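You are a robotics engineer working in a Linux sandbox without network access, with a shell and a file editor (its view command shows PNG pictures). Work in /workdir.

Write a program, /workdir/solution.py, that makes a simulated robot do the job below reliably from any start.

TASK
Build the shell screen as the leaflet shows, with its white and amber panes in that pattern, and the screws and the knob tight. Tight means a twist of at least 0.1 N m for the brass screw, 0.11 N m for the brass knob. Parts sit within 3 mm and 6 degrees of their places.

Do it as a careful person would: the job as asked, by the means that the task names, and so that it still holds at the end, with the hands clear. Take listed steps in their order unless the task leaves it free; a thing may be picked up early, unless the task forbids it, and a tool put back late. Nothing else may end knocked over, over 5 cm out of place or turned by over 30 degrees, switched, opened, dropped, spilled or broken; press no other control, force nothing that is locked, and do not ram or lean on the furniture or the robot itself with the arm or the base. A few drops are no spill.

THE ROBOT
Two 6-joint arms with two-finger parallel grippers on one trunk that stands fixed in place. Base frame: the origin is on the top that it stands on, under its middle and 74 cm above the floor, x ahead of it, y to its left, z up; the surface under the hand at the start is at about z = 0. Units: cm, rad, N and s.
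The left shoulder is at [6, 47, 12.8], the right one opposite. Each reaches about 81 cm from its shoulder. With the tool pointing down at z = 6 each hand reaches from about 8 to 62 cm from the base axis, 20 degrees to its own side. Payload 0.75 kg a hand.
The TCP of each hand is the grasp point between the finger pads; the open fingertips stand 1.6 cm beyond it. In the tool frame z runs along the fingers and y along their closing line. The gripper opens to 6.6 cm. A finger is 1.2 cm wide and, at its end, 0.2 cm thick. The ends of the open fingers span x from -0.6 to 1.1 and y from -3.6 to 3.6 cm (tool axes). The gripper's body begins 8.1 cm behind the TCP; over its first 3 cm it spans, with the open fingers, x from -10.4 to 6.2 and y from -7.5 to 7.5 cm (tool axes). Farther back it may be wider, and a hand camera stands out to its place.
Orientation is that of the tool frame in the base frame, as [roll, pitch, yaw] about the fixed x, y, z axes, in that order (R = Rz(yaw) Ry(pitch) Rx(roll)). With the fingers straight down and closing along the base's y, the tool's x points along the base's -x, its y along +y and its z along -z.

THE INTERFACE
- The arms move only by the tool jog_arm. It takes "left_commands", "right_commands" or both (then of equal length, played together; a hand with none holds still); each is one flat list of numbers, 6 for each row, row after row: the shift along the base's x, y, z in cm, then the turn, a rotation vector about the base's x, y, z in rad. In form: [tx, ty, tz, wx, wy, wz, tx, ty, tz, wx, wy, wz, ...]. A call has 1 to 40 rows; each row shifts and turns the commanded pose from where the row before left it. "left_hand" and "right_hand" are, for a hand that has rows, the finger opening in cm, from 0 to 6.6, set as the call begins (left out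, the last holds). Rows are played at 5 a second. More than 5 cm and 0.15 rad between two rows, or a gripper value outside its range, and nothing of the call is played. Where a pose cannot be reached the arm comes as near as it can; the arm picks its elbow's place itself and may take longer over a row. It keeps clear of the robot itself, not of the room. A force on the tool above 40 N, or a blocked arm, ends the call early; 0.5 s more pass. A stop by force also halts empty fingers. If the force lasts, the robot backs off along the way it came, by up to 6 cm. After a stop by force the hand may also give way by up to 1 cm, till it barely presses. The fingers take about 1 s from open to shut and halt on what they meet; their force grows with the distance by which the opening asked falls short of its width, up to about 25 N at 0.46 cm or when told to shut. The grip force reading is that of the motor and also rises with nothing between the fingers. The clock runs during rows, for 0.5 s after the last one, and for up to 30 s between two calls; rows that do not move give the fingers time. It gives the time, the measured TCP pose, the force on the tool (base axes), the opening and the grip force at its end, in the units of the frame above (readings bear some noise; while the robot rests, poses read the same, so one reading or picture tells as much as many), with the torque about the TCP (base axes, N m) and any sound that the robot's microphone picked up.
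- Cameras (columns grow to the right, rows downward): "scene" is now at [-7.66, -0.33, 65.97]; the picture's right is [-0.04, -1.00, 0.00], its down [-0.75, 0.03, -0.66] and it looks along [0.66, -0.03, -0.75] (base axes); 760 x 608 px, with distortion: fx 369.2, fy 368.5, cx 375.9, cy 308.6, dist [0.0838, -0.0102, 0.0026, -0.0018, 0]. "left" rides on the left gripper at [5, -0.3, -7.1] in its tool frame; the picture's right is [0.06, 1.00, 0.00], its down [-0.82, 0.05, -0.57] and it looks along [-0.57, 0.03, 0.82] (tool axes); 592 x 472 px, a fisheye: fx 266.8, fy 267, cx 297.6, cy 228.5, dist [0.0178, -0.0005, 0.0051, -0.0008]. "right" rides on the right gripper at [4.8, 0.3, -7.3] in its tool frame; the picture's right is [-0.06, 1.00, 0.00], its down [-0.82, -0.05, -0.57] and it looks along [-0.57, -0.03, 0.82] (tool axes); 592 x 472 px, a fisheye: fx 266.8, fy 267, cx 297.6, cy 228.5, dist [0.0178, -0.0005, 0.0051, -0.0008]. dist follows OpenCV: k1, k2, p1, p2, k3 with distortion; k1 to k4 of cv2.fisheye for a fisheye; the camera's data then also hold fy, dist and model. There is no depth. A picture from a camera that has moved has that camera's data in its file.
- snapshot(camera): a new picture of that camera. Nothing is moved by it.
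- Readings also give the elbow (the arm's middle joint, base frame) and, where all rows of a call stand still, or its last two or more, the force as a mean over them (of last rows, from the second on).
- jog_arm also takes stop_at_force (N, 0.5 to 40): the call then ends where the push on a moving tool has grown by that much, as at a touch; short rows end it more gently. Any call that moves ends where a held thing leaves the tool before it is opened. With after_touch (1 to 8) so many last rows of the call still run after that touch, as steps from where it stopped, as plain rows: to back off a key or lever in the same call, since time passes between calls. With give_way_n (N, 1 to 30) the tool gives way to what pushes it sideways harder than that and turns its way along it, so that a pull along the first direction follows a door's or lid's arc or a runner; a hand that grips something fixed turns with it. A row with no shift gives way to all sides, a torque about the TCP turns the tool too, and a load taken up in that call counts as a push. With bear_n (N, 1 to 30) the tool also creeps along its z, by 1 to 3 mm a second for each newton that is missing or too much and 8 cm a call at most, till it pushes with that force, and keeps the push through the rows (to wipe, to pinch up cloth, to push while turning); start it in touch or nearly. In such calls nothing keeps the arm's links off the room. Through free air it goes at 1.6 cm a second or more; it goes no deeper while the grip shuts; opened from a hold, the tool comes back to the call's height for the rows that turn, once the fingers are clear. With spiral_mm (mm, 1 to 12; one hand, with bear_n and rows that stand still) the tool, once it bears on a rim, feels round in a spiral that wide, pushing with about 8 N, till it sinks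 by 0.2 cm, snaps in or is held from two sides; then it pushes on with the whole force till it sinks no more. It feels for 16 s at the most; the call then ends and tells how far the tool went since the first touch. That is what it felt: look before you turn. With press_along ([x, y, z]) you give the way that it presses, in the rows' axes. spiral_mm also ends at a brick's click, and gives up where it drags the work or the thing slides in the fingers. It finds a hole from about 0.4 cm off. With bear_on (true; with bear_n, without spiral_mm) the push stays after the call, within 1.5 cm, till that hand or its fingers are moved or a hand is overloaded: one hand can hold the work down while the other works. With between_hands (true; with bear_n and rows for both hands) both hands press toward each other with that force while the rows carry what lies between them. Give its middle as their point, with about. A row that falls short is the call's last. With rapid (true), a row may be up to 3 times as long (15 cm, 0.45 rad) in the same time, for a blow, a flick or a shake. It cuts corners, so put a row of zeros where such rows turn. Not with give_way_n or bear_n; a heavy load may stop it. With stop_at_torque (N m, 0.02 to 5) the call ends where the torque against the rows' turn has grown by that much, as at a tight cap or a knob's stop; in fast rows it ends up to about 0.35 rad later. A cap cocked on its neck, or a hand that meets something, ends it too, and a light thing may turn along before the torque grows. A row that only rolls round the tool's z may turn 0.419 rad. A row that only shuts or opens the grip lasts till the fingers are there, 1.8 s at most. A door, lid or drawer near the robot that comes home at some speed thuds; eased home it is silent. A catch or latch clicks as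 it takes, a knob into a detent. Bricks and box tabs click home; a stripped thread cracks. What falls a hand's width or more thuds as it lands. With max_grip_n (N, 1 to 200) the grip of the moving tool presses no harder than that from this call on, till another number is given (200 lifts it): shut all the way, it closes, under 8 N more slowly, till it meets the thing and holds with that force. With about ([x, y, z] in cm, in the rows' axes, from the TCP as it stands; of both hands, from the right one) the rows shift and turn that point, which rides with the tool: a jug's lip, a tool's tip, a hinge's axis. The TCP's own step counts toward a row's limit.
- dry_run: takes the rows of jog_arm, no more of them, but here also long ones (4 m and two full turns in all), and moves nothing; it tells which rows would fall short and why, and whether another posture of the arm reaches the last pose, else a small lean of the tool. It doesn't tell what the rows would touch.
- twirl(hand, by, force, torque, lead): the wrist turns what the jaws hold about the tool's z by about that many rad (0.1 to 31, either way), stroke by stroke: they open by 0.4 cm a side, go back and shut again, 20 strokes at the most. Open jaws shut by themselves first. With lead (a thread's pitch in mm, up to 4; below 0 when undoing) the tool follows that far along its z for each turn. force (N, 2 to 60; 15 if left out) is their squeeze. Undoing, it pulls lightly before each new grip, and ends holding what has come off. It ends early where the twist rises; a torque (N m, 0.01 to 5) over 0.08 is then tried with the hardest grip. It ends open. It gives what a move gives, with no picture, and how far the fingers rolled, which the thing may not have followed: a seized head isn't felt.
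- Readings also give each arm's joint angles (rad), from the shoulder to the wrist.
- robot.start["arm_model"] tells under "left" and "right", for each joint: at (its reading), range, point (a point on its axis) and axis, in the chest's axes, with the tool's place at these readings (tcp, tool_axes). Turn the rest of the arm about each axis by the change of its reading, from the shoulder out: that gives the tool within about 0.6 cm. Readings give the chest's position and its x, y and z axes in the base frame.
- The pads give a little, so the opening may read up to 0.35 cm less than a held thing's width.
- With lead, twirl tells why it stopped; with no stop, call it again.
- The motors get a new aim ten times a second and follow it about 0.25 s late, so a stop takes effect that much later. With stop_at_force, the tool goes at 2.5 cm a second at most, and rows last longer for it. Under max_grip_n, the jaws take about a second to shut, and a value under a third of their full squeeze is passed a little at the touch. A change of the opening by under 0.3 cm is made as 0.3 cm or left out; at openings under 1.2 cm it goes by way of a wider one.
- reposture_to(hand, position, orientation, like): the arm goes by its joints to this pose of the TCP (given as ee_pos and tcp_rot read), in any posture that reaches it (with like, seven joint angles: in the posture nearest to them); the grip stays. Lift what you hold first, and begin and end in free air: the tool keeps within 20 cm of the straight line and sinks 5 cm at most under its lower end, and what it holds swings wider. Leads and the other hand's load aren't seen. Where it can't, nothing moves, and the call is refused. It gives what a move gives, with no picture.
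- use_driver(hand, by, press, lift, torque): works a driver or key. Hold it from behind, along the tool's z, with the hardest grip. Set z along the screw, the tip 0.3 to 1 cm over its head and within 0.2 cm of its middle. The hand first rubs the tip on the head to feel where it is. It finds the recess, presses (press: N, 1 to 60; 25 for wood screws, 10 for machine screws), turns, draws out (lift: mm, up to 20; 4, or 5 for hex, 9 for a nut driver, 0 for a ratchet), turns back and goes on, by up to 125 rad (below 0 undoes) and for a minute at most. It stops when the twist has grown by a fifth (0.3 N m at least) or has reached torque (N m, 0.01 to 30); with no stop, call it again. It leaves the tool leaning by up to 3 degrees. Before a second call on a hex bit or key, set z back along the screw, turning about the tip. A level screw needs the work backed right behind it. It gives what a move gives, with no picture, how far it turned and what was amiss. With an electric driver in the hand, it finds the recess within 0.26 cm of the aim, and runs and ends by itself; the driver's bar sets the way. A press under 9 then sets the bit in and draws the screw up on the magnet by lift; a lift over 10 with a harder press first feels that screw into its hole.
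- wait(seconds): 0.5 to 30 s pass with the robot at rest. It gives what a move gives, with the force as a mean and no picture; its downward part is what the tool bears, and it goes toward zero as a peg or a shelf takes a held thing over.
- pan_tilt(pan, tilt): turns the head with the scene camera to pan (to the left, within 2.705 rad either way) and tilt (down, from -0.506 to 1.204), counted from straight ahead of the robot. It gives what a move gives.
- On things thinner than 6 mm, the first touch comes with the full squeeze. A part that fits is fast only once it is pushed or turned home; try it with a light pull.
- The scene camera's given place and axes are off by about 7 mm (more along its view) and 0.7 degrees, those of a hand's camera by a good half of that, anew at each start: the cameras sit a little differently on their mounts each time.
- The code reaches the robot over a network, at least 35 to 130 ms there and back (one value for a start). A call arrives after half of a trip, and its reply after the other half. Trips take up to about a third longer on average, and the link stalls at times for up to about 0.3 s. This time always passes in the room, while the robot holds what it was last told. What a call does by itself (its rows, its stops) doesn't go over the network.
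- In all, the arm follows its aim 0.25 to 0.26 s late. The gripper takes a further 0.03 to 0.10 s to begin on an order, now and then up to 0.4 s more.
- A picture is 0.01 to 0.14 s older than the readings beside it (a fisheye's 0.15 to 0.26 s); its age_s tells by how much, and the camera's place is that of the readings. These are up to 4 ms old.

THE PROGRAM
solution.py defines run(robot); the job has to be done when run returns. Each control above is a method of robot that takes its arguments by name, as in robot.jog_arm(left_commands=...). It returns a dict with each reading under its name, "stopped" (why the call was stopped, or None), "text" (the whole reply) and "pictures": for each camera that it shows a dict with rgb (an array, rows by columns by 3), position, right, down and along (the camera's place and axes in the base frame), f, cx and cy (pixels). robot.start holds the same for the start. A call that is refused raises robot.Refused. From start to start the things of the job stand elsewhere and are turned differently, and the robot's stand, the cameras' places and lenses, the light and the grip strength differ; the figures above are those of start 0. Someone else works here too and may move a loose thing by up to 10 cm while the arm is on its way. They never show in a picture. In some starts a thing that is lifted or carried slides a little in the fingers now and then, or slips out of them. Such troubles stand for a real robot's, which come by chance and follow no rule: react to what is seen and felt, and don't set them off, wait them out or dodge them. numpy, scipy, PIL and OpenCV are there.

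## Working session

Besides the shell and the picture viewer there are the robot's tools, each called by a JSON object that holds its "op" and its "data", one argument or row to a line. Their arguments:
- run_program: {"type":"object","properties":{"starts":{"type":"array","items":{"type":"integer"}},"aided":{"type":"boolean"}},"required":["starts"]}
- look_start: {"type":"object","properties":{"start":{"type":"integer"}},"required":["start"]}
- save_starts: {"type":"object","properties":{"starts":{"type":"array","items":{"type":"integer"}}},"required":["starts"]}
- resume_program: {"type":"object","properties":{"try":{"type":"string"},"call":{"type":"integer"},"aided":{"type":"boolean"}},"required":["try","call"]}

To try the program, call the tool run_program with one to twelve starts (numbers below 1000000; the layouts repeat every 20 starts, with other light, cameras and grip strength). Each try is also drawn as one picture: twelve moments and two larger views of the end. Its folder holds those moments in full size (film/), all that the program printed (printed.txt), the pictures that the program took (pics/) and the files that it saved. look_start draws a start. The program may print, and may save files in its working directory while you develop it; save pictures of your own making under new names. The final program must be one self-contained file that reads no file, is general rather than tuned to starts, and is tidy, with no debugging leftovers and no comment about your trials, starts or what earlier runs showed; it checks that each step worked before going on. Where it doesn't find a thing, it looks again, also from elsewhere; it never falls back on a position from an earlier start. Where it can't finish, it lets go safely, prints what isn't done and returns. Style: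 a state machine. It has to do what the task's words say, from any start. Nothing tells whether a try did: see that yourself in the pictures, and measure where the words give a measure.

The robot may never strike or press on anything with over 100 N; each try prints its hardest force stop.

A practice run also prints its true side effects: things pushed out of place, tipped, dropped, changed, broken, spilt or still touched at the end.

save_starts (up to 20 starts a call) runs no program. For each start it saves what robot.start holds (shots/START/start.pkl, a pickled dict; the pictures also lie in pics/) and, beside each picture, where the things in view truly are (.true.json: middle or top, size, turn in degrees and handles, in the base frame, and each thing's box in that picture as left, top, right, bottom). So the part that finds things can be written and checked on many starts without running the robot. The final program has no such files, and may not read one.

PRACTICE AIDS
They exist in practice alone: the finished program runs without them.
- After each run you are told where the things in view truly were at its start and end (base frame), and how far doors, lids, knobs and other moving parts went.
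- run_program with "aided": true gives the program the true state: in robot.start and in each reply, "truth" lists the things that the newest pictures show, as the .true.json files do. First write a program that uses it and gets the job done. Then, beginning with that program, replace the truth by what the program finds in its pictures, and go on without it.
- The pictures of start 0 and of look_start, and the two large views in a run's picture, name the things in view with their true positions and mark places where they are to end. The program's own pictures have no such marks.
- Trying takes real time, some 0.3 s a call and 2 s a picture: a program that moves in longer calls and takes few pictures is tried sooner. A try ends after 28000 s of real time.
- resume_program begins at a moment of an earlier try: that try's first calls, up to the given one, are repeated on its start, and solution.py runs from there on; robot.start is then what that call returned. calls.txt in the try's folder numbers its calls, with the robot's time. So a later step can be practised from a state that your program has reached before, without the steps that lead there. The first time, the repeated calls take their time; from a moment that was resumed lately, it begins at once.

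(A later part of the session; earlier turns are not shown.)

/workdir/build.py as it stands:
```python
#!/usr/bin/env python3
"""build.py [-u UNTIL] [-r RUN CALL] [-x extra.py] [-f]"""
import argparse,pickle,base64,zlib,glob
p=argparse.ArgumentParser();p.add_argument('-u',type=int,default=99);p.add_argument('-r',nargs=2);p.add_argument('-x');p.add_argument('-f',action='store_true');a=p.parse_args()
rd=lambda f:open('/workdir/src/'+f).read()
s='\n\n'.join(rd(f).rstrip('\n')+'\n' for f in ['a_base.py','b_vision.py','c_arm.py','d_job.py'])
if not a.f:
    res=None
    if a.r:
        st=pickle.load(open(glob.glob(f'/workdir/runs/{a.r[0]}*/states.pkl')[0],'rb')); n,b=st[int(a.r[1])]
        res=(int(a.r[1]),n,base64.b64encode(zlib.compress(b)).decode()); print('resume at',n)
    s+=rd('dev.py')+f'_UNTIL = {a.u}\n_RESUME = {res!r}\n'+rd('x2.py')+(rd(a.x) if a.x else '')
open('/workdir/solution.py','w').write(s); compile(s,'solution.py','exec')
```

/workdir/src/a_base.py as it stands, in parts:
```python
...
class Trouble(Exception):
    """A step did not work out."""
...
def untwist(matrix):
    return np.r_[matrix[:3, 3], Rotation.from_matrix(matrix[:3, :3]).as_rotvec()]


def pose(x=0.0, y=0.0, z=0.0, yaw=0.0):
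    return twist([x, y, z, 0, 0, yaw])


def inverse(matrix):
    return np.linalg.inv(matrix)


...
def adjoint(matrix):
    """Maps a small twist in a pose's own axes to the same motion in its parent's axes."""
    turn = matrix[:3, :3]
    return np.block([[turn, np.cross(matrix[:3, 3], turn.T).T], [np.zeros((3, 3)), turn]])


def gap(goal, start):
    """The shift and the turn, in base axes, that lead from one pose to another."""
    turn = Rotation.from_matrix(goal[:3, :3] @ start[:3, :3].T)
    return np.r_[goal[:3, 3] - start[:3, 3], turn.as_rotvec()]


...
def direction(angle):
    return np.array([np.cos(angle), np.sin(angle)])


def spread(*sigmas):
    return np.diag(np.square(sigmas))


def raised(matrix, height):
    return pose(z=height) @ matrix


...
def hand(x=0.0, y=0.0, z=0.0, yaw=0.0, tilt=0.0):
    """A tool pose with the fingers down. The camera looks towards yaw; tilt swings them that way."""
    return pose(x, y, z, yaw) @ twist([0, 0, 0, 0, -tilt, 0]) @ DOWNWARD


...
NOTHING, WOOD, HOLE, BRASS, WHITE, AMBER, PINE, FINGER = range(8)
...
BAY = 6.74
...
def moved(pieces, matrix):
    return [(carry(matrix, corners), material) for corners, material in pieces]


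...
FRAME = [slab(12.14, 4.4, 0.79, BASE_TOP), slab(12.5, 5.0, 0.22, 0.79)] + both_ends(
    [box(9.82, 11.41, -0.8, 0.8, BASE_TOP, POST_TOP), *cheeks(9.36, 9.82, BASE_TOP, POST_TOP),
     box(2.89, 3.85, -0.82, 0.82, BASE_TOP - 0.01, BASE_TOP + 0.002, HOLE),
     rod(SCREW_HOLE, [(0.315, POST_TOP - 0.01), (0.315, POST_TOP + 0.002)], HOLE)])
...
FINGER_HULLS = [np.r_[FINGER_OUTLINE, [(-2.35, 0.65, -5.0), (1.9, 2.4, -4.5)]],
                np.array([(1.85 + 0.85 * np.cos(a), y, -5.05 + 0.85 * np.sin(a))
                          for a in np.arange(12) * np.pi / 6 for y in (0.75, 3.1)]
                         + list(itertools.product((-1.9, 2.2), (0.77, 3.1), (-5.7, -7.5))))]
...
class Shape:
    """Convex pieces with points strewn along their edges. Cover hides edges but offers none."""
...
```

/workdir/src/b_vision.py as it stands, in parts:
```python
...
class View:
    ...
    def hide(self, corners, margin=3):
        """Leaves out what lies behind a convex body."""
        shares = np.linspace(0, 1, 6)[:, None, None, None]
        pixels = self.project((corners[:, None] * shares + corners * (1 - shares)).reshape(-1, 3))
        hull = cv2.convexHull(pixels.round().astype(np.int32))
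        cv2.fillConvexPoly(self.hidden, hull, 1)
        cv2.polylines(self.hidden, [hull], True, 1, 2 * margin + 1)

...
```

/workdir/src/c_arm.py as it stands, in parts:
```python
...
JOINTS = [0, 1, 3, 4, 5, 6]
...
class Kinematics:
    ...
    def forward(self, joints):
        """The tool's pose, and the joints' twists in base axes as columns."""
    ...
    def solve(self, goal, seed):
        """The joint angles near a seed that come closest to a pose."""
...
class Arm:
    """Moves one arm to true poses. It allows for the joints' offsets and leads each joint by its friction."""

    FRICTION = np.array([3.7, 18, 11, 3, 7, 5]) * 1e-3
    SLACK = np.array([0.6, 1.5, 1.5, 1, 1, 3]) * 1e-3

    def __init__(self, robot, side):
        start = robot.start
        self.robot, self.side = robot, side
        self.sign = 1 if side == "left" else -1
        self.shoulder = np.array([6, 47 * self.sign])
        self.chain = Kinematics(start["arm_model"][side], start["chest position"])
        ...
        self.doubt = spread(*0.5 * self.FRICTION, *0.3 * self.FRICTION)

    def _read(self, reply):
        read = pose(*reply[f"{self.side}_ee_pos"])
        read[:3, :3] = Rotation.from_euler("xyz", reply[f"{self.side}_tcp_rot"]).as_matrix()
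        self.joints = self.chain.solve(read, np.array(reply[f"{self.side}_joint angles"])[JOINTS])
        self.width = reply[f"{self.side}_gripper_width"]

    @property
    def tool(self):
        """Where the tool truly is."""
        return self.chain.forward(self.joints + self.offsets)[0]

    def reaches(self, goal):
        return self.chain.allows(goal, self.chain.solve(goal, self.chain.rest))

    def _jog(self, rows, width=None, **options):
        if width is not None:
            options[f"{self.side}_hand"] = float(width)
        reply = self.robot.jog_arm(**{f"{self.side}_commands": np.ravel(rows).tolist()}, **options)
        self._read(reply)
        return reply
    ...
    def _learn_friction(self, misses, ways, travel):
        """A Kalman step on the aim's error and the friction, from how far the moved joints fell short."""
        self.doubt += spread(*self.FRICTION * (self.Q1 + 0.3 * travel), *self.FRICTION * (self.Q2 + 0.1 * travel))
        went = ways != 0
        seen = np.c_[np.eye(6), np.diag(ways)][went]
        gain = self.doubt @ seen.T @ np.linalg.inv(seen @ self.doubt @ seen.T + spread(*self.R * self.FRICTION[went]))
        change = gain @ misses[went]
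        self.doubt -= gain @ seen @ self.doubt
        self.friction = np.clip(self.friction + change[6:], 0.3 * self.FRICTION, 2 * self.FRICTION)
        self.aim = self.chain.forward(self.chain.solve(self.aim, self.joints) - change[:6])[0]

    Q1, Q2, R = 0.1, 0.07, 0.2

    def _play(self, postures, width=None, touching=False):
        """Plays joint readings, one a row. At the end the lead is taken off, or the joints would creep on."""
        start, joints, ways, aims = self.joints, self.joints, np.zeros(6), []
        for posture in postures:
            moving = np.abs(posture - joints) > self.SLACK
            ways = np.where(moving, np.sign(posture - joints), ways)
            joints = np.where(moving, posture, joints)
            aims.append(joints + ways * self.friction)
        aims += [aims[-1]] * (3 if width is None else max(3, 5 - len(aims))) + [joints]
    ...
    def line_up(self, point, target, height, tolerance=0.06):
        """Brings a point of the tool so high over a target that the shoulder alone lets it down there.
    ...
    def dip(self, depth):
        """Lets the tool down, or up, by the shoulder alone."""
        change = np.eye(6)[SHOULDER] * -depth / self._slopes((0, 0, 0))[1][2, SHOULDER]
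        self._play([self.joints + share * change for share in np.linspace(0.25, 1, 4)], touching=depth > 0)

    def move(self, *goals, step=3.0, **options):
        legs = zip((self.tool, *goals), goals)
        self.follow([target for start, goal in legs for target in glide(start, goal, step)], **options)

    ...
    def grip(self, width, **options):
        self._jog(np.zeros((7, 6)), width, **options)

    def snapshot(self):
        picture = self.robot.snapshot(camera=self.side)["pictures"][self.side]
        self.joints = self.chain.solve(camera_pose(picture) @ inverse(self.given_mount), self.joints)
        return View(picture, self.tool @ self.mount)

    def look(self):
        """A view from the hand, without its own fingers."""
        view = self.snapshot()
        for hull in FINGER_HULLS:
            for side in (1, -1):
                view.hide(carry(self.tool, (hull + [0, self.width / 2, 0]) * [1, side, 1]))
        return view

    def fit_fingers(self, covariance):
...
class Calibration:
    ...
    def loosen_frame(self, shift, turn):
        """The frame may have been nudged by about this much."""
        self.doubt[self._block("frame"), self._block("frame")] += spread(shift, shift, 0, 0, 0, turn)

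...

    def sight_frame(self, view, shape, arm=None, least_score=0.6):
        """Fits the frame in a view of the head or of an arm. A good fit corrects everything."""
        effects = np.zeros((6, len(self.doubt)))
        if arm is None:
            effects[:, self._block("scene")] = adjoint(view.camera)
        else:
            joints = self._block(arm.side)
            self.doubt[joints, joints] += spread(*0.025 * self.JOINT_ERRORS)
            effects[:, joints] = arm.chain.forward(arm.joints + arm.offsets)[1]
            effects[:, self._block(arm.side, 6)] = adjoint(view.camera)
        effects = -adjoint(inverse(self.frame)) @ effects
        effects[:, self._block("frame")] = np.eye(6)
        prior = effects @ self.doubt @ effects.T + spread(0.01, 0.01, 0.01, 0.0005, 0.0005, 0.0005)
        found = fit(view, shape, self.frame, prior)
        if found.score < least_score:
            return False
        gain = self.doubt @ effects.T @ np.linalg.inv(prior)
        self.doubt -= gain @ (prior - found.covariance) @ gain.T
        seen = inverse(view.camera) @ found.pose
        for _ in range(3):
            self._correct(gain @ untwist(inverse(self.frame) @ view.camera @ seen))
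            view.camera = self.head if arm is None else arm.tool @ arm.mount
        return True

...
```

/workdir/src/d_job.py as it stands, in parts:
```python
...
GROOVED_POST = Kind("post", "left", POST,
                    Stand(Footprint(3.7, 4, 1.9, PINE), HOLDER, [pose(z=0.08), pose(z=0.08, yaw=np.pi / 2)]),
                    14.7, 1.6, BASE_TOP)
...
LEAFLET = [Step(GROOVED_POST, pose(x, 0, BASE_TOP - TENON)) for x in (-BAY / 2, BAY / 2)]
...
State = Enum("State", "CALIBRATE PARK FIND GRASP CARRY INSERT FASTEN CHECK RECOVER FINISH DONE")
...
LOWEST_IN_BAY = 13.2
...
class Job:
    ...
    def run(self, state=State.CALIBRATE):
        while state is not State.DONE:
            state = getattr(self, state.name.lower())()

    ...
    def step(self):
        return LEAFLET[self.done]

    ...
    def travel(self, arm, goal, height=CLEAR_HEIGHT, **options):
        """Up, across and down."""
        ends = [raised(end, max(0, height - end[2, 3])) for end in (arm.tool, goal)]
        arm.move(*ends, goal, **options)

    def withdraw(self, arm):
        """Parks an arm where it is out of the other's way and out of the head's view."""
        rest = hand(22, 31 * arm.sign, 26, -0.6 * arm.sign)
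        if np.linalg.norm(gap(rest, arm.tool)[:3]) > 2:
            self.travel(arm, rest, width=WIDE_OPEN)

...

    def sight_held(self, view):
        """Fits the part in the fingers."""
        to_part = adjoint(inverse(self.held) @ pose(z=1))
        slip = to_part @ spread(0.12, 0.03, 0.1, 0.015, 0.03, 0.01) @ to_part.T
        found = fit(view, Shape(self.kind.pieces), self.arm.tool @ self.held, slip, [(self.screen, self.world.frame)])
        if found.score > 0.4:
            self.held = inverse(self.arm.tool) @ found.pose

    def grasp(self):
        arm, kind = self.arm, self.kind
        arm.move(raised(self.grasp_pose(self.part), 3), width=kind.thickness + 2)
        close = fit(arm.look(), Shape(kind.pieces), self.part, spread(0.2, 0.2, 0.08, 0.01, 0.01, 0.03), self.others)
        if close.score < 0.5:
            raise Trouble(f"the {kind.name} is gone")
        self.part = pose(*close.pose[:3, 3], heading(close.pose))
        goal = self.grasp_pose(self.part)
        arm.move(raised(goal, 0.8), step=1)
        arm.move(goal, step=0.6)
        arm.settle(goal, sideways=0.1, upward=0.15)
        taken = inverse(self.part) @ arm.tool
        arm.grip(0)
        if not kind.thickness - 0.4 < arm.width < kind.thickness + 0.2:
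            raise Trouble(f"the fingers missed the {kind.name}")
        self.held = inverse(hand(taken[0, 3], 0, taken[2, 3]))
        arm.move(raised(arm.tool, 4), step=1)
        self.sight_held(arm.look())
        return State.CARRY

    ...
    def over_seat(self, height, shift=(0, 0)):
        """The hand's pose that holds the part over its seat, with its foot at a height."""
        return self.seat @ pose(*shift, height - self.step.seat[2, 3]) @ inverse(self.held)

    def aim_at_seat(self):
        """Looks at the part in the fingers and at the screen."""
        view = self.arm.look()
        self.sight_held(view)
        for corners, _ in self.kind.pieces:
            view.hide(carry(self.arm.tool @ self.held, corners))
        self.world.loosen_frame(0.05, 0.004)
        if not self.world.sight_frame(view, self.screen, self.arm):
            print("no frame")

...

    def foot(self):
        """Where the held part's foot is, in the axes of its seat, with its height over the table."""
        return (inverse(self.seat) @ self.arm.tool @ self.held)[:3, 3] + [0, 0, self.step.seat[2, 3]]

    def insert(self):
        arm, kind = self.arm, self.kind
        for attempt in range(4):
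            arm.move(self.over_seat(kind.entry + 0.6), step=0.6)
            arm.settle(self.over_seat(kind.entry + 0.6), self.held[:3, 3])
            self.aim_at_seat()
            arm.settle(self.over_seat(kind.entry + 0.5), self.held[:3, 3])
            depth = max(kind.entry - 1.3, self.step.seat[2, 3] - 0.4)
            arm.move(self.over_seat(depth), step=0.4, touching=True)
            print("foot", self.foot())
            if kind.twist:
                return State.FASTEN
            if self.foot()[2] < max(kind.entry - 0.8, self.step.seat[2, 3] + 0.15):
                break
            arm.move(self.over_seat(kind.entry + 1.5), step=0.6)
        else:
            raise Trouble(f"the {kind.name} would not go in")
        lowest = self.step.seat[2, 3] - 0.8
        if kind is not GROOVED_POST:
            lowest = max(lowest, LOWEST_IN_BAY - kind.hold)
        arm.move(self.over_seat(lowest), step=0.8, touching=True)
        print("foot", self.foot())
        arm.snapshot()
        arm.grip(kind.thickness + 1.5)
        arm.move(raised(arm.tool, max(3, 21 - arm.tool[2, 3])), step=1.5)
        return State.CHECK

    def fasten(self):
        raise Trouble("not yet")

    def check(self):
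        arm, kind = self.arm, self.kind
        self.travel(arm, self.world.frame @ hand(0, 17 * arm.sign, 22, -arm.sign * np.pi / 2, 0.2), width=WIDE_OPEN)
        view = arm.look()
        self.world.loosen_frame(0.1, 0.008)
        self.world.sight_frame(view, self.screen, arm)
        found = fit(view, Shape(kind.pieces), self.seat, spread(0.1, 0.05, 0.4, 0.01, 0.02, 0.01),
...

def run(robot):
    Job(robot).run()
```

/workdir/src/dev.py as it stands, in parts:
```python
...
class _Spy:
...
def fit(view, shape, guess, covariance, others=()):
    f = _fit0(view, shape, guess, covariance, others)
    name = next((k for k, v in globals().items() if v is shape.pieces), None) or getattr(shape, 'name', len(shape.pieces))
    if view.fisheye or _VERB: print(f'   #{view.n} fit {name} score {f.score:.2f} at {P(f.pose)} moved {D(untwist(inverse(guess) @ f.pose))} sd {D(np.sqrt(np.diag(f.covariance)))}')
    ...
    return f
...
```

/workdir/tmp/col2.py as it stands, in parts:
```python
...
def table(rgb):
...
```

```bash
cd /workdir && python3 - <<'E'
import re
p='src/c_arm.py'; s=open(p).read()
s=s.replace("FRICTION = np.array([3.7, 18, 11, 3, 7, 5]) * 1e-3","FRICTION = np.array([3.7, 15, 9.5, 3, 6, 4]) * 1e-3")
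s=s.replace("(self.Q1 + 0.3 * travel), *self.FRICTION * (self.Q2 + 0.1 * travel))","(0.1 + 0.3 * travel), *self.FRICTION * (0.05 + 0.1 * travel))")
s=s.replace("spread(*self.R * self.FRICTION[went])","spread(*0.2 * self.FRICTION[went])")
s=s.replace("0.3 * self.FRICTION, 2 * self.FRICTION","0.5 * self.FRICTION, 2 * self.FRICTION")
s=s.replace("    Q1, Q2, R = 0.1, 0.07, 0.2\n\n","")
s=s.replace('''    def look(self):
        """A view from the hand, without its own fingers."""
        view = self.snapshot()
        for hull in FINGER_HULLS:
            for side in (1, -1):
                view.hide(carry(self.tool, (hull + [0, self.width / 2, 0]) * [1, side, 1]))
        return view
''','''    def hide_fingers(self, view):
        for hull in FINGER_HULLS:
            for side in (1, -1):
                view.hide(carry(self.tool, (hull + [0, self.width / 2, 0]) * [1, side, 1]))

    def look(self):
        """A view from the hand, without its own fingers."""
        view = self.snapshot()
        self.hide_fingers(view)
        return view
''')
s=s.replace("def sight_frame(self, view, shape, arm=None, least_score=0.6):","def sight_frame(self, view, shape, arm=None, others=(), least_score=0.6):")
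s=s.replace("found = fit(view, shape, self.frame, prior)","found = fit(view, shape, self.frame, prior, others)")
open(p,'w').write(s)

p='src/d_job.py'; s=open(p).read()
a=s.index('    def sight_held(self, view):'); b=s.index('    def grasp(self):')
s=s[:a]+'''    def slip_doubt(self):
        """How a part may have shifted in the fingers, as a covariance in its own axes."""
        to_part = adjoint(inverse(self.held) @ pose(z=1))
        return to_part @ spread(0.12, 0.03, 0.1, 0.015, 0.03, 0.01) @ to_part.T

    def sight_held(self, view, doubt):
        """Fits the part in the fingers. Gives the doubt that is left."""
        found = fit(view, Shape(self.kind.pieces), self.arm.tool @ self.held, doubt, [(self.screen, self.world.frame)])
        if found.score < 0.4:
            return doubt
        self.held = inverse(self.arm.tool) @ found.pose
        return found.covariance + spread(0.03, 0.03, 0.08, 0.002, 0.002, 0.004)

'''+s[b:]
s=s.replace("        self.sight_held(arm.look())\n        return State.CARRY","        self.sight_held(arm.look(), self.slip_doubt())\n        return State.CARRY")
s=s.replace('''    @property
    def seat(self):''','''    @property
    def helper(self):
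        return next(arm for arm in self.arms.values() if arm is not self.arm)

    @property
    def seat(self):''')
a=s.index('    def aim_at_seat(self):'); b=s.index('def run(robot):')
s=s[:a]+'''    def foot(self):
        """Where the held part's foot is, in the axes of its seat, with its height over the table."""
        return (inverse(self.seat) @ self.arm.tool @ self.held)[:3, 3] + [0, 0, self.step.seat[2, 3]]

    def watch(self, height):
        """Puts the idle hand where it sees the screen from the side, about the seat and this height."""
        sign = self.helper.sign
        along = np.clip(self.step.seat[0, 3], -BAY, BAY)
        goal = self.world.frame @ hand(along, 16 * sign, max(13, height + 6), -sign * np.pi / 2, 0.65)
        if np.linalg.norm(gap(goal, self.helper.tool)[:3]) > 1:
            self.helper.move(goal)

    def sight_both(self, arms):
        """Finds the held part and the screen in the views of these hands."""
        doubt = self.slip_doubt()
        self.world.loosen_frame(0.05, 0.004)
        for arm in arms:
            view = arm.look()
            self.arm.hide_fingers(view)
            part = (Shape(self.kind.pieces), self.arm.tool @ self.held)
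            if not self.world.sight_frame(view, self.screen, arm, [part]):
                print("no frame")
            doubt = self.sight_held(view, doubt)
            print("   seen", arm.side, self.foot(), np.degrees(untwist(inverse(self.seat) @ self.arm.tool @ self.held)[3:]))

    def carry(self):
        arm, kind = self.arm, self.kind
        self.watch(kind.entry)
        hover = self.over_seat(kind.entry + 1.6)
        if kind is GROOVED_POST:
            beside = self.over_seat(kind.entry + 1.6, (0, 8))
            self.travel(arm, beside, height=hover[2, 3])
            arm.move(hover)
        else:
            self.travel(arm, hover, height=hover[2, 3] + 0.8)
        self.sight_both([arm, self.helper])
        return State.INSERT

    def peck(self, shift):
        """Lines the part up over its seat and lets it down a little. Tells whether it went in."""
        arm, kind = self.arm, self.kind
        target = self.over_seat(kind.entry + 0.5, shift)
        if np.linalg.norm(gap(target, arm.tool)[3:]) > 0.012 or self.foot()[2] > kind.entry + 1:
            arm.move(target, step=0.6)
        for look in (True, False):
            foot = self.held[:3, 3]
            n = arm.line_up(foot, carry(self.over_seat(kind.entry, shift), foot), 0.5)
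            print("   lined up", n, self.foot())
            if look:
                self.sight_both([arm, self.helper])
        arm.dip(self.foot()[2] - kind.entry + 0.7)
        print("   dipped", self.foot(), self.robot.last[arm.side + "_ft_force"])
        self.sight_both([arm, self.helper])
        return self.foot()[2] < kind.entry - 0.3

    def insert(self):
        arm, kind = self.arm, self.kind
        for shift in [(0, 0)] * 3 + [0.08 * direction(k * np.pi / 2) for k in range(4)]:
            if self.peck(shift):
                break
            arm.dip(-0.7)
        else:
            raise Trouble(f"the {kind.name} would not go in")
        if kind.twist:
            return State.FASTEN
        lowest = self.step.seat[2, 3] - 0.6
        if kind is not GROOVED_POST:
            lowest = max(lowest, LOWEST_IN_BAY - kind.hold)
        arm.move(self.over_seat(lowest), step=0.8, touching=True)
        print("   down", self.foot())
        self.sight_both([self.helper])
        arm.grip(kind.thickness + 1.5)
        arm.move(raised(arm.tool, max(3, 21 - arm.tool[2, 3])), step=1.5)
        return State.CHECK

    def fasten(self):
        raise Trouble("not yet")

    def check(self):
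        arm, kind = self.arm, self.kind
        self.withdraw(arm)
        self.watch(self.step.seat[2, 3] + 3)
        view = self.helper.look()
        self.world.loosen_frame(0.1, 0.008)
        self.world.sight_frame(view, self.screen, self.helper)
        found = fit(view, Shape(kind.pieces), self.seat, spread(0.1, 0.05, 0.4, 0.01, 0.02, 0.01),
                    [(self.screen, self.world.frame)])
        print("CHECK", kind.name, found.score, untwist(inverse(self.seat) @ found.pose))
        helper = self.helper
        self.done += 1
        built = [piece for step in LEAFLET[:self.done] for piece in moved(step.kind.pieces, step.seat)]
        self.screen = Shape(FRAME + [p for p in built if p[1] == WOOD], [p for p in built if p[1] != WOOD])
        if self.done == len(LEAFLET) or self.arm is helper:
            self.withdraw(helper)
        return State.PARK if self.done < len(LEAFLET) else State.DONE


'''+s[b:]
open(p,'w').write(s)
E
./build.py -u 3 -r 008 50
```

```text
resume at find
```

{"op": "resume_program", "data": {
  "try": "008_start0",
  "call": 50,
  "aided": true
}}

```text
start 0: the program ran to its end; ended at 351 s after 160 calls; force stops 0; side effects: none; picture: runs/014_start0/film.png
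truly, at the start (base frame, cm): screen frame middle [34.3, 2.7, 8.4], turned -4.0 degrees; white pane middle [24.2, 33.4, 3.4], turned -100.0 degrees; amber pane middle [36.1, 31.3, 3.4], turned -100.0 degrees; white pane middle [28.2, 32.7, 3.4], turned -100.0 degrees; amber pane middle [40.0, 30.6, 3.4], turned -100.0 degrees; white pane middle [32.1, 32.0, 3.4], turned -100.0 degrees; amber pane middle [43.9, 29.9, 3.4], turned -100.0 degrees; grooved post middle [26.2, 21.9, 8.3], turned -100.0 degrees; grooved post middle [38.0, 19.8, 8.3], turned -100.0 degrees; cross bar middle [35.1, -28.7, 1.2], turned -94.0 degrees; cross bar middle [30.3, -28.1, 1.2], turned -103.0 degrees; cross bar middle [25.6, -27.4, 1.2], turned -96.0 degrees; top rail middle [34.0, -21.7, 1.9], turned -8.0 degrees; brass screw middle [41.7, -35.8, 1.4], turned -98.0 degrees; brass screw middle [41.3, -39.3, 1.4], turned -98.0 degrees; brass knob middle [42.0, -29.6, 1.8], turned -98.0 degrees
truly, at the end (base frame, cm): screen frame middle [23.6, 2.1, 8.4], turned 10.0 degrees; white pane middle [17.0, 0.9, 6.0], turned 10.0 degrees; amber pane middle [36.0, 31.3, 3.4], turned -100.0 degrees; white pane middle [28.1, 32.7, 3.4], turned -100.0 degrees; amber pane middle [39.9, 30.6, 3.4], turned -100.0 degrees; white pane middle [32.0, 32.0, 3.4], turned -100.0 degrees; amber pane middle [43.9, 29.9, 3.4], turned -100.0 degrees; grooved post middle [20.3, 1.5, 8.9], turned 10.0 degrees; grooved post middle [26.9, 2.8, 8.9], turned 10.0 degrees; cross bar middle [35.1, -28.7, 1.2], turned -94.0 degrees; cross bar middle [30.3, -28.1, 1.2], turned -103.0 degrees; cross bar middle [25.6, -27.4, 1.2], turned -96.0 degrees; top rail middle [34.0, -21.7, 1.9], turned -8.0 degrees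; brass screw middle [41.7, -35.8, 1.4], turned -98.0 degrees; brass screw middle [41.3, -39.3, 1.4], turned -98.0 degrees; brass knob middle [42.0, -29.6, 1.8], turned -98.0 degrees
07 0.06 -0.00|0.0 -0.0 0.0] sd [0.02 0.01 0.02|0.0 0.1 0.1]
   #199 fit 1 score 0.95 at (17.29,1.15,17.47|1.0,-0.6,10.6) moved [0.05 0.01 0.06|0.0 -0.2 -0.0] sd [0.05 0.04 0.08|0.4 0.5 0.1]
   seen left [ 0.03  0.04 17.46] [ 1.03 -0.58 -0.03]
   #200 fit 24 score 0.82 at (23.89,2.32,-0.00|-0.1,-0.0,10.7) moved [-0.02 -0.02 -0.02|-0.0 0.0 0.0] sd [0.01 0.02 0.02|0.1 0.1 0.1]
   #200 fit 1 score 0.85 at (17.28,1.14,17.43|0.9,-0.6,10.6) moved [-0.00 -0.02 -0.04|-0.1 -0.0 0.0] sd [0.03 0.05 0.03|0.4 0.3 0.3]
   seen right [ 0.03  0.03 17.42] [ 0.94 -0.61 -0.03]
   lined up 0 [ 0.03  0.03 17.42]
   dipped [ 0.1  -0.18 16.44] [2.7, -12.1, 6.5]
   #202 fit 24 score 0.89 at (23.89,2.29,0.01|-0.1,0.0,10.7) moved [-0.01 -0.04 -0.01|-0.0 0.0 0.0] sd [0.02 0.01 0.02|0.0 0.1 0.0]
   #202 fit 1 score 0.97 at (17.41,0.97,16.52|1.6,-0.8,10.6) moved [0.01 0.00 0.06|-0.0 -0.1 -0.0] sd [0.04 0.04 0.07|0.4 0.4 0.1]
   seen left [ 0.11 -0.13 16.51] [ 1.63 -0.77 -0.07]
   #203 fit 24 score 0.83 at (23.91,2.33,0.02|-0.0,0.0,10.7) moved [0.00 0.02 0.01|0.0 0.0 0.0] sd [0.01 0.02 0.02|0.1 0.1 0.1]
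   #203 fit 1 score 0.82 at (17.42,0.95,16.44|1.5,-0.8,10.6) moved [-0.02 -0.02 -0.09|-0.1 0.0 0.0] sd [0.03 0.05 0.03|0.4 0.3 0.3]
   seen right [ 0.1  -0.14 16.43] [ 1.55 -0.77 -0.08]
   #204 left -> (17.59,1.14,13.32|-0.0,0.2,10.7) err [-0.11 0.39 0.54|-0.7 -0.0 -0.1] F [-2.5, 7.9, -4.7] w 0.15 T
   down [-0.05  0.32  7.35]
   #205 fit 24 score 0.81 at (23.85,2.46,0.06|-0.1,-0.0,10.4) moved [-0.05 0.15 0.05|0.0 -0.0 -0.3] sd [0.01 0.02 0.02|0.1 0.1 0.1]
   #205 fit 1 score 0.86 at (17.22,1.34,7.27|-1.2,-0.3,10.6) moved [0.04 -0.05 -0.09|-0.5 -0.4 0.0] sd [0.17 0.07 0.06|0.7 1.2 0.6]
   seen right [0.02 0.13 7.26] [-1.15 -0.25  0.26]
   #207 left -> (17.47,1.50,21.00|-0.8,0.3,10.6) err [0.25 -0.00 0.59|-0.9 -0.4 -0.2] F [2.1, -7.2, 3.0] w 1.74 
== #207 t=344 CHECK step 2 white pane frame (23.86,2.40,0.01|-0.1,-0.0,10.3)
   #208 left -> (22.00,31.00,26.00|0.0,-0.0,-34.4) err [-0.18 0.43 0.88|-0.9 1.3 -0.3] F [-4.5, 5.3, -5.6] w 6.59 
   #209 right -> (20.09,-14.53,13.03|-0.0,-37.2,100.4) err [-0.38 -0.14 -0.29|-0.3 0.5 0.0] F [-2.2, -1.6, -3.6] w 6.59 
   #210 fit 24 score 0.75 at (24.06,2.39,0.17|0.1,-0.2,10.4) moved [0.19 -0.05 0.16|0.2 -0.2 0.0] sd [0.01 0.02 0.01|0.1 0.1 0.1]
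   #210 fit 1 score 0.74 at (17.35,1.11,2.93|-0.0,-0.1,10.4) moved [0.00 0.00 0.00|0.0 -0.0 0.0] sd [0.10 0.05 0.04|0.6 0.9 0.6]
CHECK white pane 0.7443256572750974 [ 0.  0.  0.  0. -0.  0.]
calls 210 real 345
```

```bash
cd /workdir && cut -c1-170 runs/014*/printed.txt | grep -v " fit " | head -150
```

```text
== #50 t=94 FIND step 0 post frame (23.81,2.23,0.00|-0.0,0.0,10.9)
   #52 left -> (26.21,21.71,21.18|0.1,-0.0,-101.5) err [-0.19 -0.03 0.02|1.4 3.0 -0.2] F [-0.5, -0.6, -1.9] w 4.6 
== #53 t=99 GRASP step 0 post frame (23.81,2.23,0.00|-0.0,0.0,10.9)
   #54 left -> (26.40,21.88,18.21|0.1,-0.2,-100.1) err [-0.03 -0.09 -0.15|0.6 0.8 -0.2] F [-0.8, -1.9, -3.5] w 3.59 
   #56 left -> (26.39,21.83,16.02|0.0,-0.0,-100.3) err [-0.08 0.06 -0.01|0.3 0.3 -0.3] F [-2.4, 2.2, -3.8] w 3.59 
   #57 left -> (26.39,21.83,15.22|0.0,-0.0,-100.3) err [-0.12 -0.01 -0.06|-0.0 0.3 0.3] F [0.5, 1.3, -3.9] w 3.59 
   #58 left -> (26.39,21.83,15.22|0.0,-0.0,-100.3) err [0.21 -0.20 0.38|-0.3 -0.5 -0.1] F [4.6, -3.3, 3.0] w 3.59 
   #59 left -> (26.39,21.83,15.22|0.0,-0.0,-100.3) err [-0.27 0.26 -0.37|0.4 0.5 0.3] F [-2.5, 4.2, -6.3] w 3.59 
   #60 left -> (26.39,21.83,15.22|0.0,-0.0,-100.3) err [-0.12 0.17 -0.02|0.5 0.1 0.1] F [0.4, -2.0, 0.3] w 3.59 
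   #61 left -> (26.39,21.83,15.22|0.0,-0.0,-100.3) err [0.02 -0.18 0.13|-0.6 -0.0 -0.1] F [3.9, -4.9, 1.2] w 3.59 
   #62 left -> (26.39,21.83,15.22|0.0,-0.0,-100.3) err [-0.07 0.12 0.07|0.1 0.3 0.3] F [0.0, -0.3, -0.8] w 3.59 
   #64 left -> (26.37,21.91,19.34|-0.2,0.1,-100.1) err [0.14 -0.14 0.15|-0.0 0.0 -0.1] F [2.6, -1.1, -0.4] w 1.53 
== #65 t=119 CARRY step 0 post frame (23.81,2.23,0.00|-0.0,0.0,10.9)
   #66 right -> (23.54,-14.11,13.00|0.0,-37.2,100.9) err [-0.09 -0.01 -0.10|0.0 0.9 0.2] F [5.7, 5.2, 0.6] w 6.59 
   #67 left -> (19.21,9.50,19.29|-0.6,0.3,11.0) err [-0.01 -0.12 -0.06|2.5 -0.4 -0.2] F [0.4, -0.8, -0.3] w 1.53 
   #68 left -> (20.73,1.64,19.29|-0.6,0.3,11.0) err [0.10 0.06 -0.08|1.0 -0.2 0.2] F [-0.7, 2.7, 0.1] w 1.53 
   seen left [0.2  0.27 4.45] [ 0.96 -0.42  0.31]
   seen right [0.23 0.26 4.4 ] [ 0.92 -0.44  0.32]
== #70 t=131 INSERT step 0 post frame (23.85,2.23,0.01|-0.0,0.0,10.8)
   #71 left -> (20.73,1.65,18.24|-0.6,0.3,10.8) err [0.11 -0.12 -0.43|0.7 -0.2 0.3] F [3.3, -11.8, 4.2] w 1.53 
   lined up 5 [-0.04 -0.03  3.21]
   seen left [ 0.03 -0.07  3.27] [ 0.44 -0.69  0.05]
   seen right [ 0.   -0.07  3.27] [ 0.44 -0.65  0.02]
   lined up 0 [ 0.   -0.07  3.27]
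   dipped [-0.05  0.17  2.36] [-1.2, 5.1, -3.1]
   seen left [-0.03  0.17  2.4 ] [ 1.72 -0.49  0.01]
   seen right [-0.01  0.13  2.39] [ 1.57 -0.58  0.01]
   #82 left -> (20.75,1.66,15.32|-0.5,0.5,10.8) err [-0.04 -0.03 0.55|-0.2 -0.0 -0.1] F [-1.3, 3.3, 0.3] w 1.53 T
   down [-0.06 -0.08  1.05]
   seen right [-0.01 -0.08  1.05] [-0.26 -0.11 -0.11]
   #85 left -> (20.71,1.63,21.00|-0.7,0.5,10.7) err [0.08 -0.27 0.06|0.1 -0.0 0.0] F [3.5, -9.5, 5.5] w 3.15 
== #85 t=152 CHECK step 0 post frame (23.85,2.22,0.01|-0.1,0.0,10.7)
   #86 left -> (22.00,31.00,26.00|0.0,-0.0,-34.4) err [0.01 0.08 0.85|-0.5 1.1 -0.1] F [-0.1, -1.0, -1.1] w 6.59 
CHECK post 0.8927161939283637 [-0.   -0.   -0.05  0.   -0.    0.  ]
== #87 t=156 PARK step 1 post frame (23.84,2.22,0.01|-0.1,0.0,10.7)
== #87 t=156 FIND step 1 post frame (23.84,2.22,0.01|-0.1,0.0,10.7)
   #89 left -> (38.07,19.63,21.18|-0.0,0.0,-87.0) err [-0.12 0.19 0.19|-0.1 1.3 0.2] F [-4.8, 3.8, -1.7] w 4.6 
== #90 t=161 GRASP step 1 post frame (23.84,2.22,0.01|-0.1,0.0,10.7)
   #91 left -> (38.17,19.67,18.21|0.1,-0.3,-99.4) err [-0.16 0.13 -0.18|0.2 0.8 0.1] F [-3.1, 2.9, -2.1] w 3.59 
   #93 left -> (38.19,19.63,15.98|0.0,-0.0,-100.1) err [-0.02 0.18 -0.45|0.5 0.7 -0.1] F [-6.0, 5.2, -3.9] w 3.59 
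   #94 left -> (38.19,19.63,15.18|0.0,-0.0,-100.1) err [-0.10 -0.02 -0.33|-0.1 0.5 -0.1] F [-6.2, 3.8, -5.1] w 3.59 
   #95 left -> (38.19,19.63,15.18|0.0,-0.0,-100.1) err [0.03 0.04 -0.00|0.2 0.3 -0.2] F [5.4, -3.8, 3.3] w 3.59 
   #97 left -> (38.23,19.65,19.16|-0.2,-0.0,-100.3) err [0.16 -0.17 -0.31|0.2 0.5 0.2] F [3.4, -1.8, -0.4] w 1.53 
== #98 t=174 CARRY step 1 post frame (23.84,2.22,0.01|-0.1,0.0,10.7)
   #99 right -> (30.13,-12.87,13.02|0.0,-37.2,100.7) err [0.08 -0.05 -0.26|-0.3 0.7 0.1] F [7.4, 4.3, 0.5] w 6.59 
   #100 left -> (25.98,10.79,19.21|-0.6,0.3,10.7) err [-0.01 -0.20 0.11|2.2 -0.2 0.1] F [0.1, -1.6, -0.4] w 1.53 
   #101 left -> (27.47,2.92,19.22|-0.6,0.3,10.7) err [-0.07 0.30 0.06|1.5 0.3 0.2] F [-4.0, 8.3, -2.6] w 1.53 
   seen left [0.04 0.7  4.63] [ 1.41 -0.1   0.13]
   seen right [0.11 0.69 4.57] [ 1.41 -0.09  0.25]
== #103 t=184 INSERT step 1 post frame (23.84,2.18,0.01|-0.1,-0.0,10.8)
   #104 left -> (27.38,2.88,18.20|-0.6,0.2,10.6) err [0.12 -0.21 0.03|0.1 -0.0 0.2] F [1.1, -2.0, 0.8] w 1.53 
   lined up 3 [-0.01 -0.05  3.35]
   seen left [-0.16 -0.19  3.41] [ 0.98  0.06 -0.54]
   seen right [-0.05 -0.19  3.4 ] [ 0.95 -0.2  -0.36]
   lined up 5 [ 0.14 -0.3   3.71]
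   dipped [ 0.22 -0.35  3.01] [2.5, -3.3, 9.4]
   seen left [ 0.21 -0.24  3.08] [ 2.87 -0.99 -1.16]
   seen right [ 0.26 -0.24  3.08] [ 2.86 -1.07 -1.09]
   #120 left -> (27.34,2.91,18.16|-1.0,0.0,10.5) err [0.01 -0.16 -0.58|0.4 -0.0 0.0] F [-0.8, 0.2, -3.5] w 1.55 
   lined up 5 [ 0.05 -0.2   3.53]
   seen left [ 0.05 -0.19  3.59] [-0.31 -0.64 -0.32]
   seen right [ 0.09 -0.19  3.59] [-0.33 -0.63 -0.26]
   lined up 5 [ 0.04 -0.15  3.55]
   dipped [ 0.06 -0.2   3.03] [-1.4, 4.2, 1.4]
   seen left [ 0.09 -0.25  3.08] [ 0.44 -0.83 -1.38]
   seen right [ 0.09 -0.25  3.07] [ 0.44 -0.72 -1.35]
   #139 left -> (27.32,2.90,18.13|-0.7,0.2,10.7) err [-0.09 -0.25 0.15|-0.3 -0.3 -0.2] F [0.2, -0.9, -1.9] w 1.53 
   lined up 2 [-0.03 -0.09  3.61]
   seen left [-0.04 -0.09  3.67] [-0.09 -0.24 -0.38]
   seen right [-0.02 -0.1   3.66] [-0.08 -0.16 -0.33]
   lined up 3 [ 0.03 -0.18  3.57]
   dipped [0.04 0.09 2.14] [1.7, -2.1, -1.2]
   seen left [-0.04  0.03  2.19] [ 1.03  0.26 -0.47]
   seen right [0.04 0.03 2.18] [ 1.03  0.18 -0.37]
   #150 left -> (27.31,2.88,15.22|-0.6,0.1,10.7) err [-0.05 0.16 0.58|-0.5 -0.3 -0.2] F [-0.6, 1.3, 1.1] w 1.53 T
   down [0.02 0.03 1.08]
   seen right [ 0.03 -0.01  1.08] [-0.66 -0.11 -0.22]
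   #153 left -> (27.25,3.05,21.00|-1.2,-0.1,10.5) err [0.02 -0.11 0.07|-0.2 -0.2 -0.2] F [3.2, -4.4, 3.0] w 3.15 
== #153 t=254 CHECK step 1 post frame (23.75,2.19,0.01|-0.1,-0.0,10.7)
   #154 left -> (22.00,31.00,26.00|0.0,-0.0,-34.4) err [-0.05 0.15 1.15|-1.0 0.9 0.1] F [-2.1, 3.7, -3.7] w 6.59 
CHECK post 0.969797560139233 [ 0.03 -0.   -0.06  0.    0.    0.  ]
== #155 t=259 PARK step 2 white pane frame (23.74,2.19,0.01|-0.1,-0.0,10.6)
== #155 t=259 FIND step 2 white pane frame (23.74,2.19,0.01|-0.1,-0.0,10.6)
   #157 left -> (24.34,33.35,12.80|0.4,-0.1,-100.1) err [-0.40 0.10 -0.52|0.7 2.4 -0.4] F [-0.2, -0.4, -6.5] w 3.19 
== #158 t=265 GRASP step 2 white pane frame (23.74,2.19,0.01|-0.1,-0.0,10.6)
   #159 left -> (24.34,33.37,9.82|0.4,-0.1,-100.6) err [-0.11 0.19 0.04|0.1 0.7 -0.2] F [-2.5, 1.9, -5.7] w 2.31 
   #161 left -> (24.42,33.36,7.63|0.0,-0.0,-100.4) err [-0.25 0.06 -0.03|0.2 0.5 -0.1] F [-2.0, -0.4, -7.5] w 2.31 
   #162 left -> (24.42,33.36,6.83|0.0,-0.0,-100.4) err [-0.09 0.11 0.08|-0.1 0.2 -0.1] F [-2.8, 3.0, -4.9] w 2.31 
   #163 left -> (24.42,33.36,6.83|0.0,-0.0,-100.4) err [0.46 -0.44 0.38|-0.5 -0.5 0.0] F [4.1, -2.7, -0.9] w 2.31 
   #164 left -> (24.42,33.36,6.83|0.0,-0.0,-100.4) err [0.11 0.04 0.16|-0.6 -0.4 0.3] F [1.3, 0.1, -0.4] w 2.31 
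   #165 left -> (24.42,33.36,6.83|0.0,-0.0,-100.4) err [-0.09 0.08 0.11|0.3 0.4 0.1] F [3.5, -0.8, -0.8] w 2.31 
   #166 left -> (24.42,33.36,6.83|0.0,-0.0,-100.4) err [-0.06 0.03 0.02|0.1 0.2 0.0] F [2.5, -0.5, -3.2] w 2.31 
   #168 left -> (24.36,33.37,10.86|-0.1,0.1,-100.3) err [0.04 -0.05 0.25|-0.3 -0.3 0.1] F [4.3, -1.6, 2.6] w 0.13 
== #169 t=282 CARRY step 2 white pane frame (23.74,2.19,0.01|-0.1,-0.0,10.6)
   #170 right -> (20.06,-14.76,22.82|-0.0,-37.2,100.6) err [0.10 -0.11 0.65|0.5 -0.4 -0.2] F [3.3, 2.2, 3.8] w 6.59 
   #171 left -> (17.39,1.02,24.80|-0.0,0.1,10.6) err [0.15 -0.46 -1.36|2.6 0.3 -0.1] F [-1.2, 5.9, -6.4] w 0.13 
   seen left [ 0.08 -0.18 17.11] [ 2.77 -0.43  0.04]
   seen right [ 0.11 -0.21 16.98] [ 2.67 -0.56  0.01]
== #173 t=292 INSERT step 2 white pane frame (23.87,2.29,0.01|-0.0,-0.0,10.6)
   #174 left -> (17.50,1.12,23.81|-0.1,0.2,10.6) err [0.05 -0.10 -0.20|0.6 -0.1 0.0] F [0.8, -6.8, -0.1] w 0.13 
   lined up 5 [-0.08  0.01 17.39]
   seen left [-0.07  0.01 17.45] [ 1.75 -1.03 -1.13]
   seen right [-0.06 -0.01 17.4 ] [ 1.7  -1.07 -1.14]
   lined up 5 [ 0.03 -0.24 17.74]
   dipped [ 0.1  -0.58 16.89] [-2.3, 11.5, -6.4]
   seen left [ 0.1  -0.58 16.95] [ 3.65 -1.87 -2.57]
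   seen right [ 0.05 -0.59 16.93] [ 3.58 -1.84 -2.59]
   #193 left -> (17.54,1.15,23.81|-0.2,-0.1,10.6) err [-0.00 -0.30 0.36|-0.8 -0.5 0.1] F [1.5, -4.6, 1.2] w 0.13 
   lined up 5 [ 0.03  0.06 17.38]
   seen left [ 0.03  0.04 17.46] [ 1.03 -0.58 -0.03]
   seen right [ 0.03  0.03 17.42] [ 0.94 -0.61 -0.03]
   lined up 0 [ 0.03  0.03 17.42]
   dipped [ 0.1  -0.18 16.44] [2.7, -12.1, 6.5]
   seen left [ 0.11 -0.13 16.51] [ 1.63 -0.77 -0.07]
   seen right [ 0.1  -0.14 16.43] [ 1.55 -0.77 -0.08]
   #204 left -> (17.59,1.14,13.32|-0.0,0.2,10.7) err [-0.11 0.39 0.54|-0.7 -0.0 -0.1] F [-2.5, 7.9, -4.7] w 0.15 T
   down [-0.05  0.32  7.35]
   seen right [0.02 0.13 7.26] [-1.15 -0.25  0.26]
   #207 left -> (17.47,1.50,21.00|-0.8,0.3,10.6) err [0.25 -0.00 0.59|-0.9 -0.4 -0.2] F [2.1, -7.2, 3.0] w 1.74 
== #207 t=344 CHECK step 2 white pane frame (23.86,2.40,0.01|-0.1,-0.0,10.3)
   #208 left -> (22.00,31.00,26.00|0.0,-0.0,-34.4) err [-0.18 0.43 0.88|-0.9 1.3 -0.3] F [-4.5, 5.3, -5.6] w 6.59 
   #209 right -> (20.09,-14.53,13.03|-0.0,-37.2,100.4) err [-0.38 -0.14 -0.29|-0.3 0.5 0.0] F [-2.2, -1.6, -3.6] w 6.59 
CHECK white pane 0.7443256572750974 [ 0.  0.  0.  0. -0.  0.]
calls 210 real 345
```

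View /workdir/runs/014_start0/film.png

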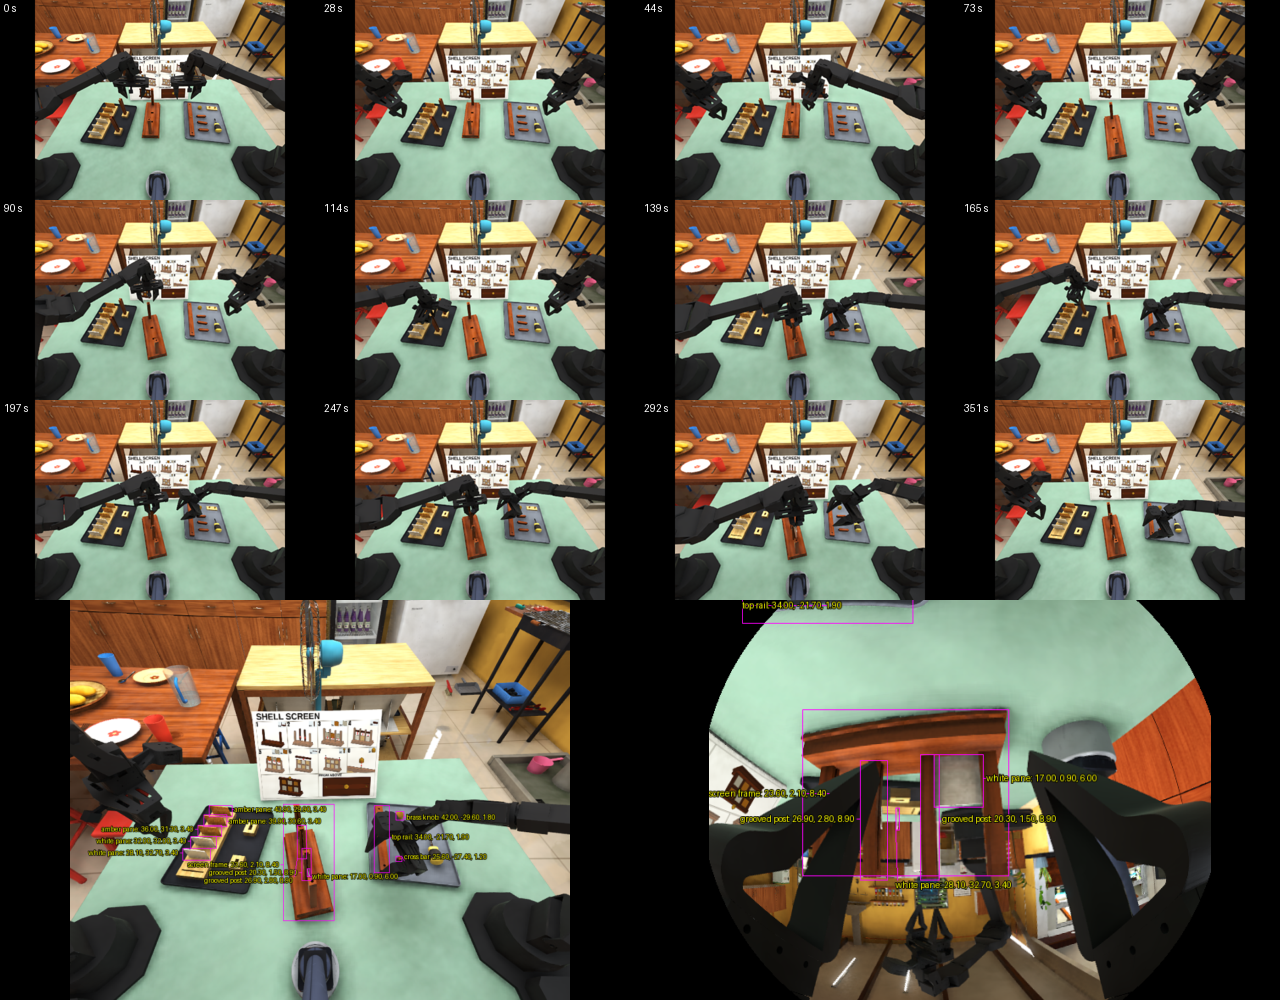

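```bash
cd /workdir && cat > src/x3.py <<'E'
def run(robot):
    robot = _Spy(robot); rng = np.random.default_rng(0)
    arms = [Arm(robot, s) for s in ('left', 'right')]
    cmd = {a.side: a.joints.copy() for a in arms}
    log = []
    def go(goals, n, hold):
        kw = {}
        for a, g in zip(arms, goals):
            q0 = cmd[a.side]
            ps = [a.chain.forward(q0 + (g - q0) * min(1, k / n))[0] for k in range(n + hold + 1)]
            kw[a.side + '_commands'] = np.ravel([gap(y, x) for x, y in zip(ps, ps[1:])]).tolist(); cmd[a.side] = g
        r = robot.jog_arm(**kw)
        for a in arms: a._read(r)
        log.append((n, hold, [cmd[a.side].copy() for a in arms], [a.joints.copy() for a in arms], [np.array(r[a.side + '_joint angles'])[JOINTS] for a in arms], r['time_s']))
    for reach, z, az in ((48, 24, -1.0), (42, 24, -1.1), (36, 24, -1.2), (30, 24, -1.2), (24, 22, -1.0), (20, 22, -0.8), (30, 22, -0.5), (40, 22, -0.5), (48, 22, -0.6)):
        for zz in (z, z + 6):
            if zz > z and reach > 44: continue
            qs = []
            for a in arms:
                xy = a.shoulder + reach * direction(az * a.sign)
                qs.append(a.chain.solve(hand(*xy, zz, 0.2 * a.sign), a.joints))
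            d = np.array([.012, .035, .03, .012, .02, .015])
            go([q - d for q in qs], 12, 2)
            for s in (1, -1, 1): go([q + s * d for q in qs], 3, 3)
            go(qs, 1, 0)
    _pk.dump((log, robot.start['arm_model'], robot.start['chest position']), open('id.pkl', 'wb'))
E
./build.py -x x3.py
```

```text
(no output)
```

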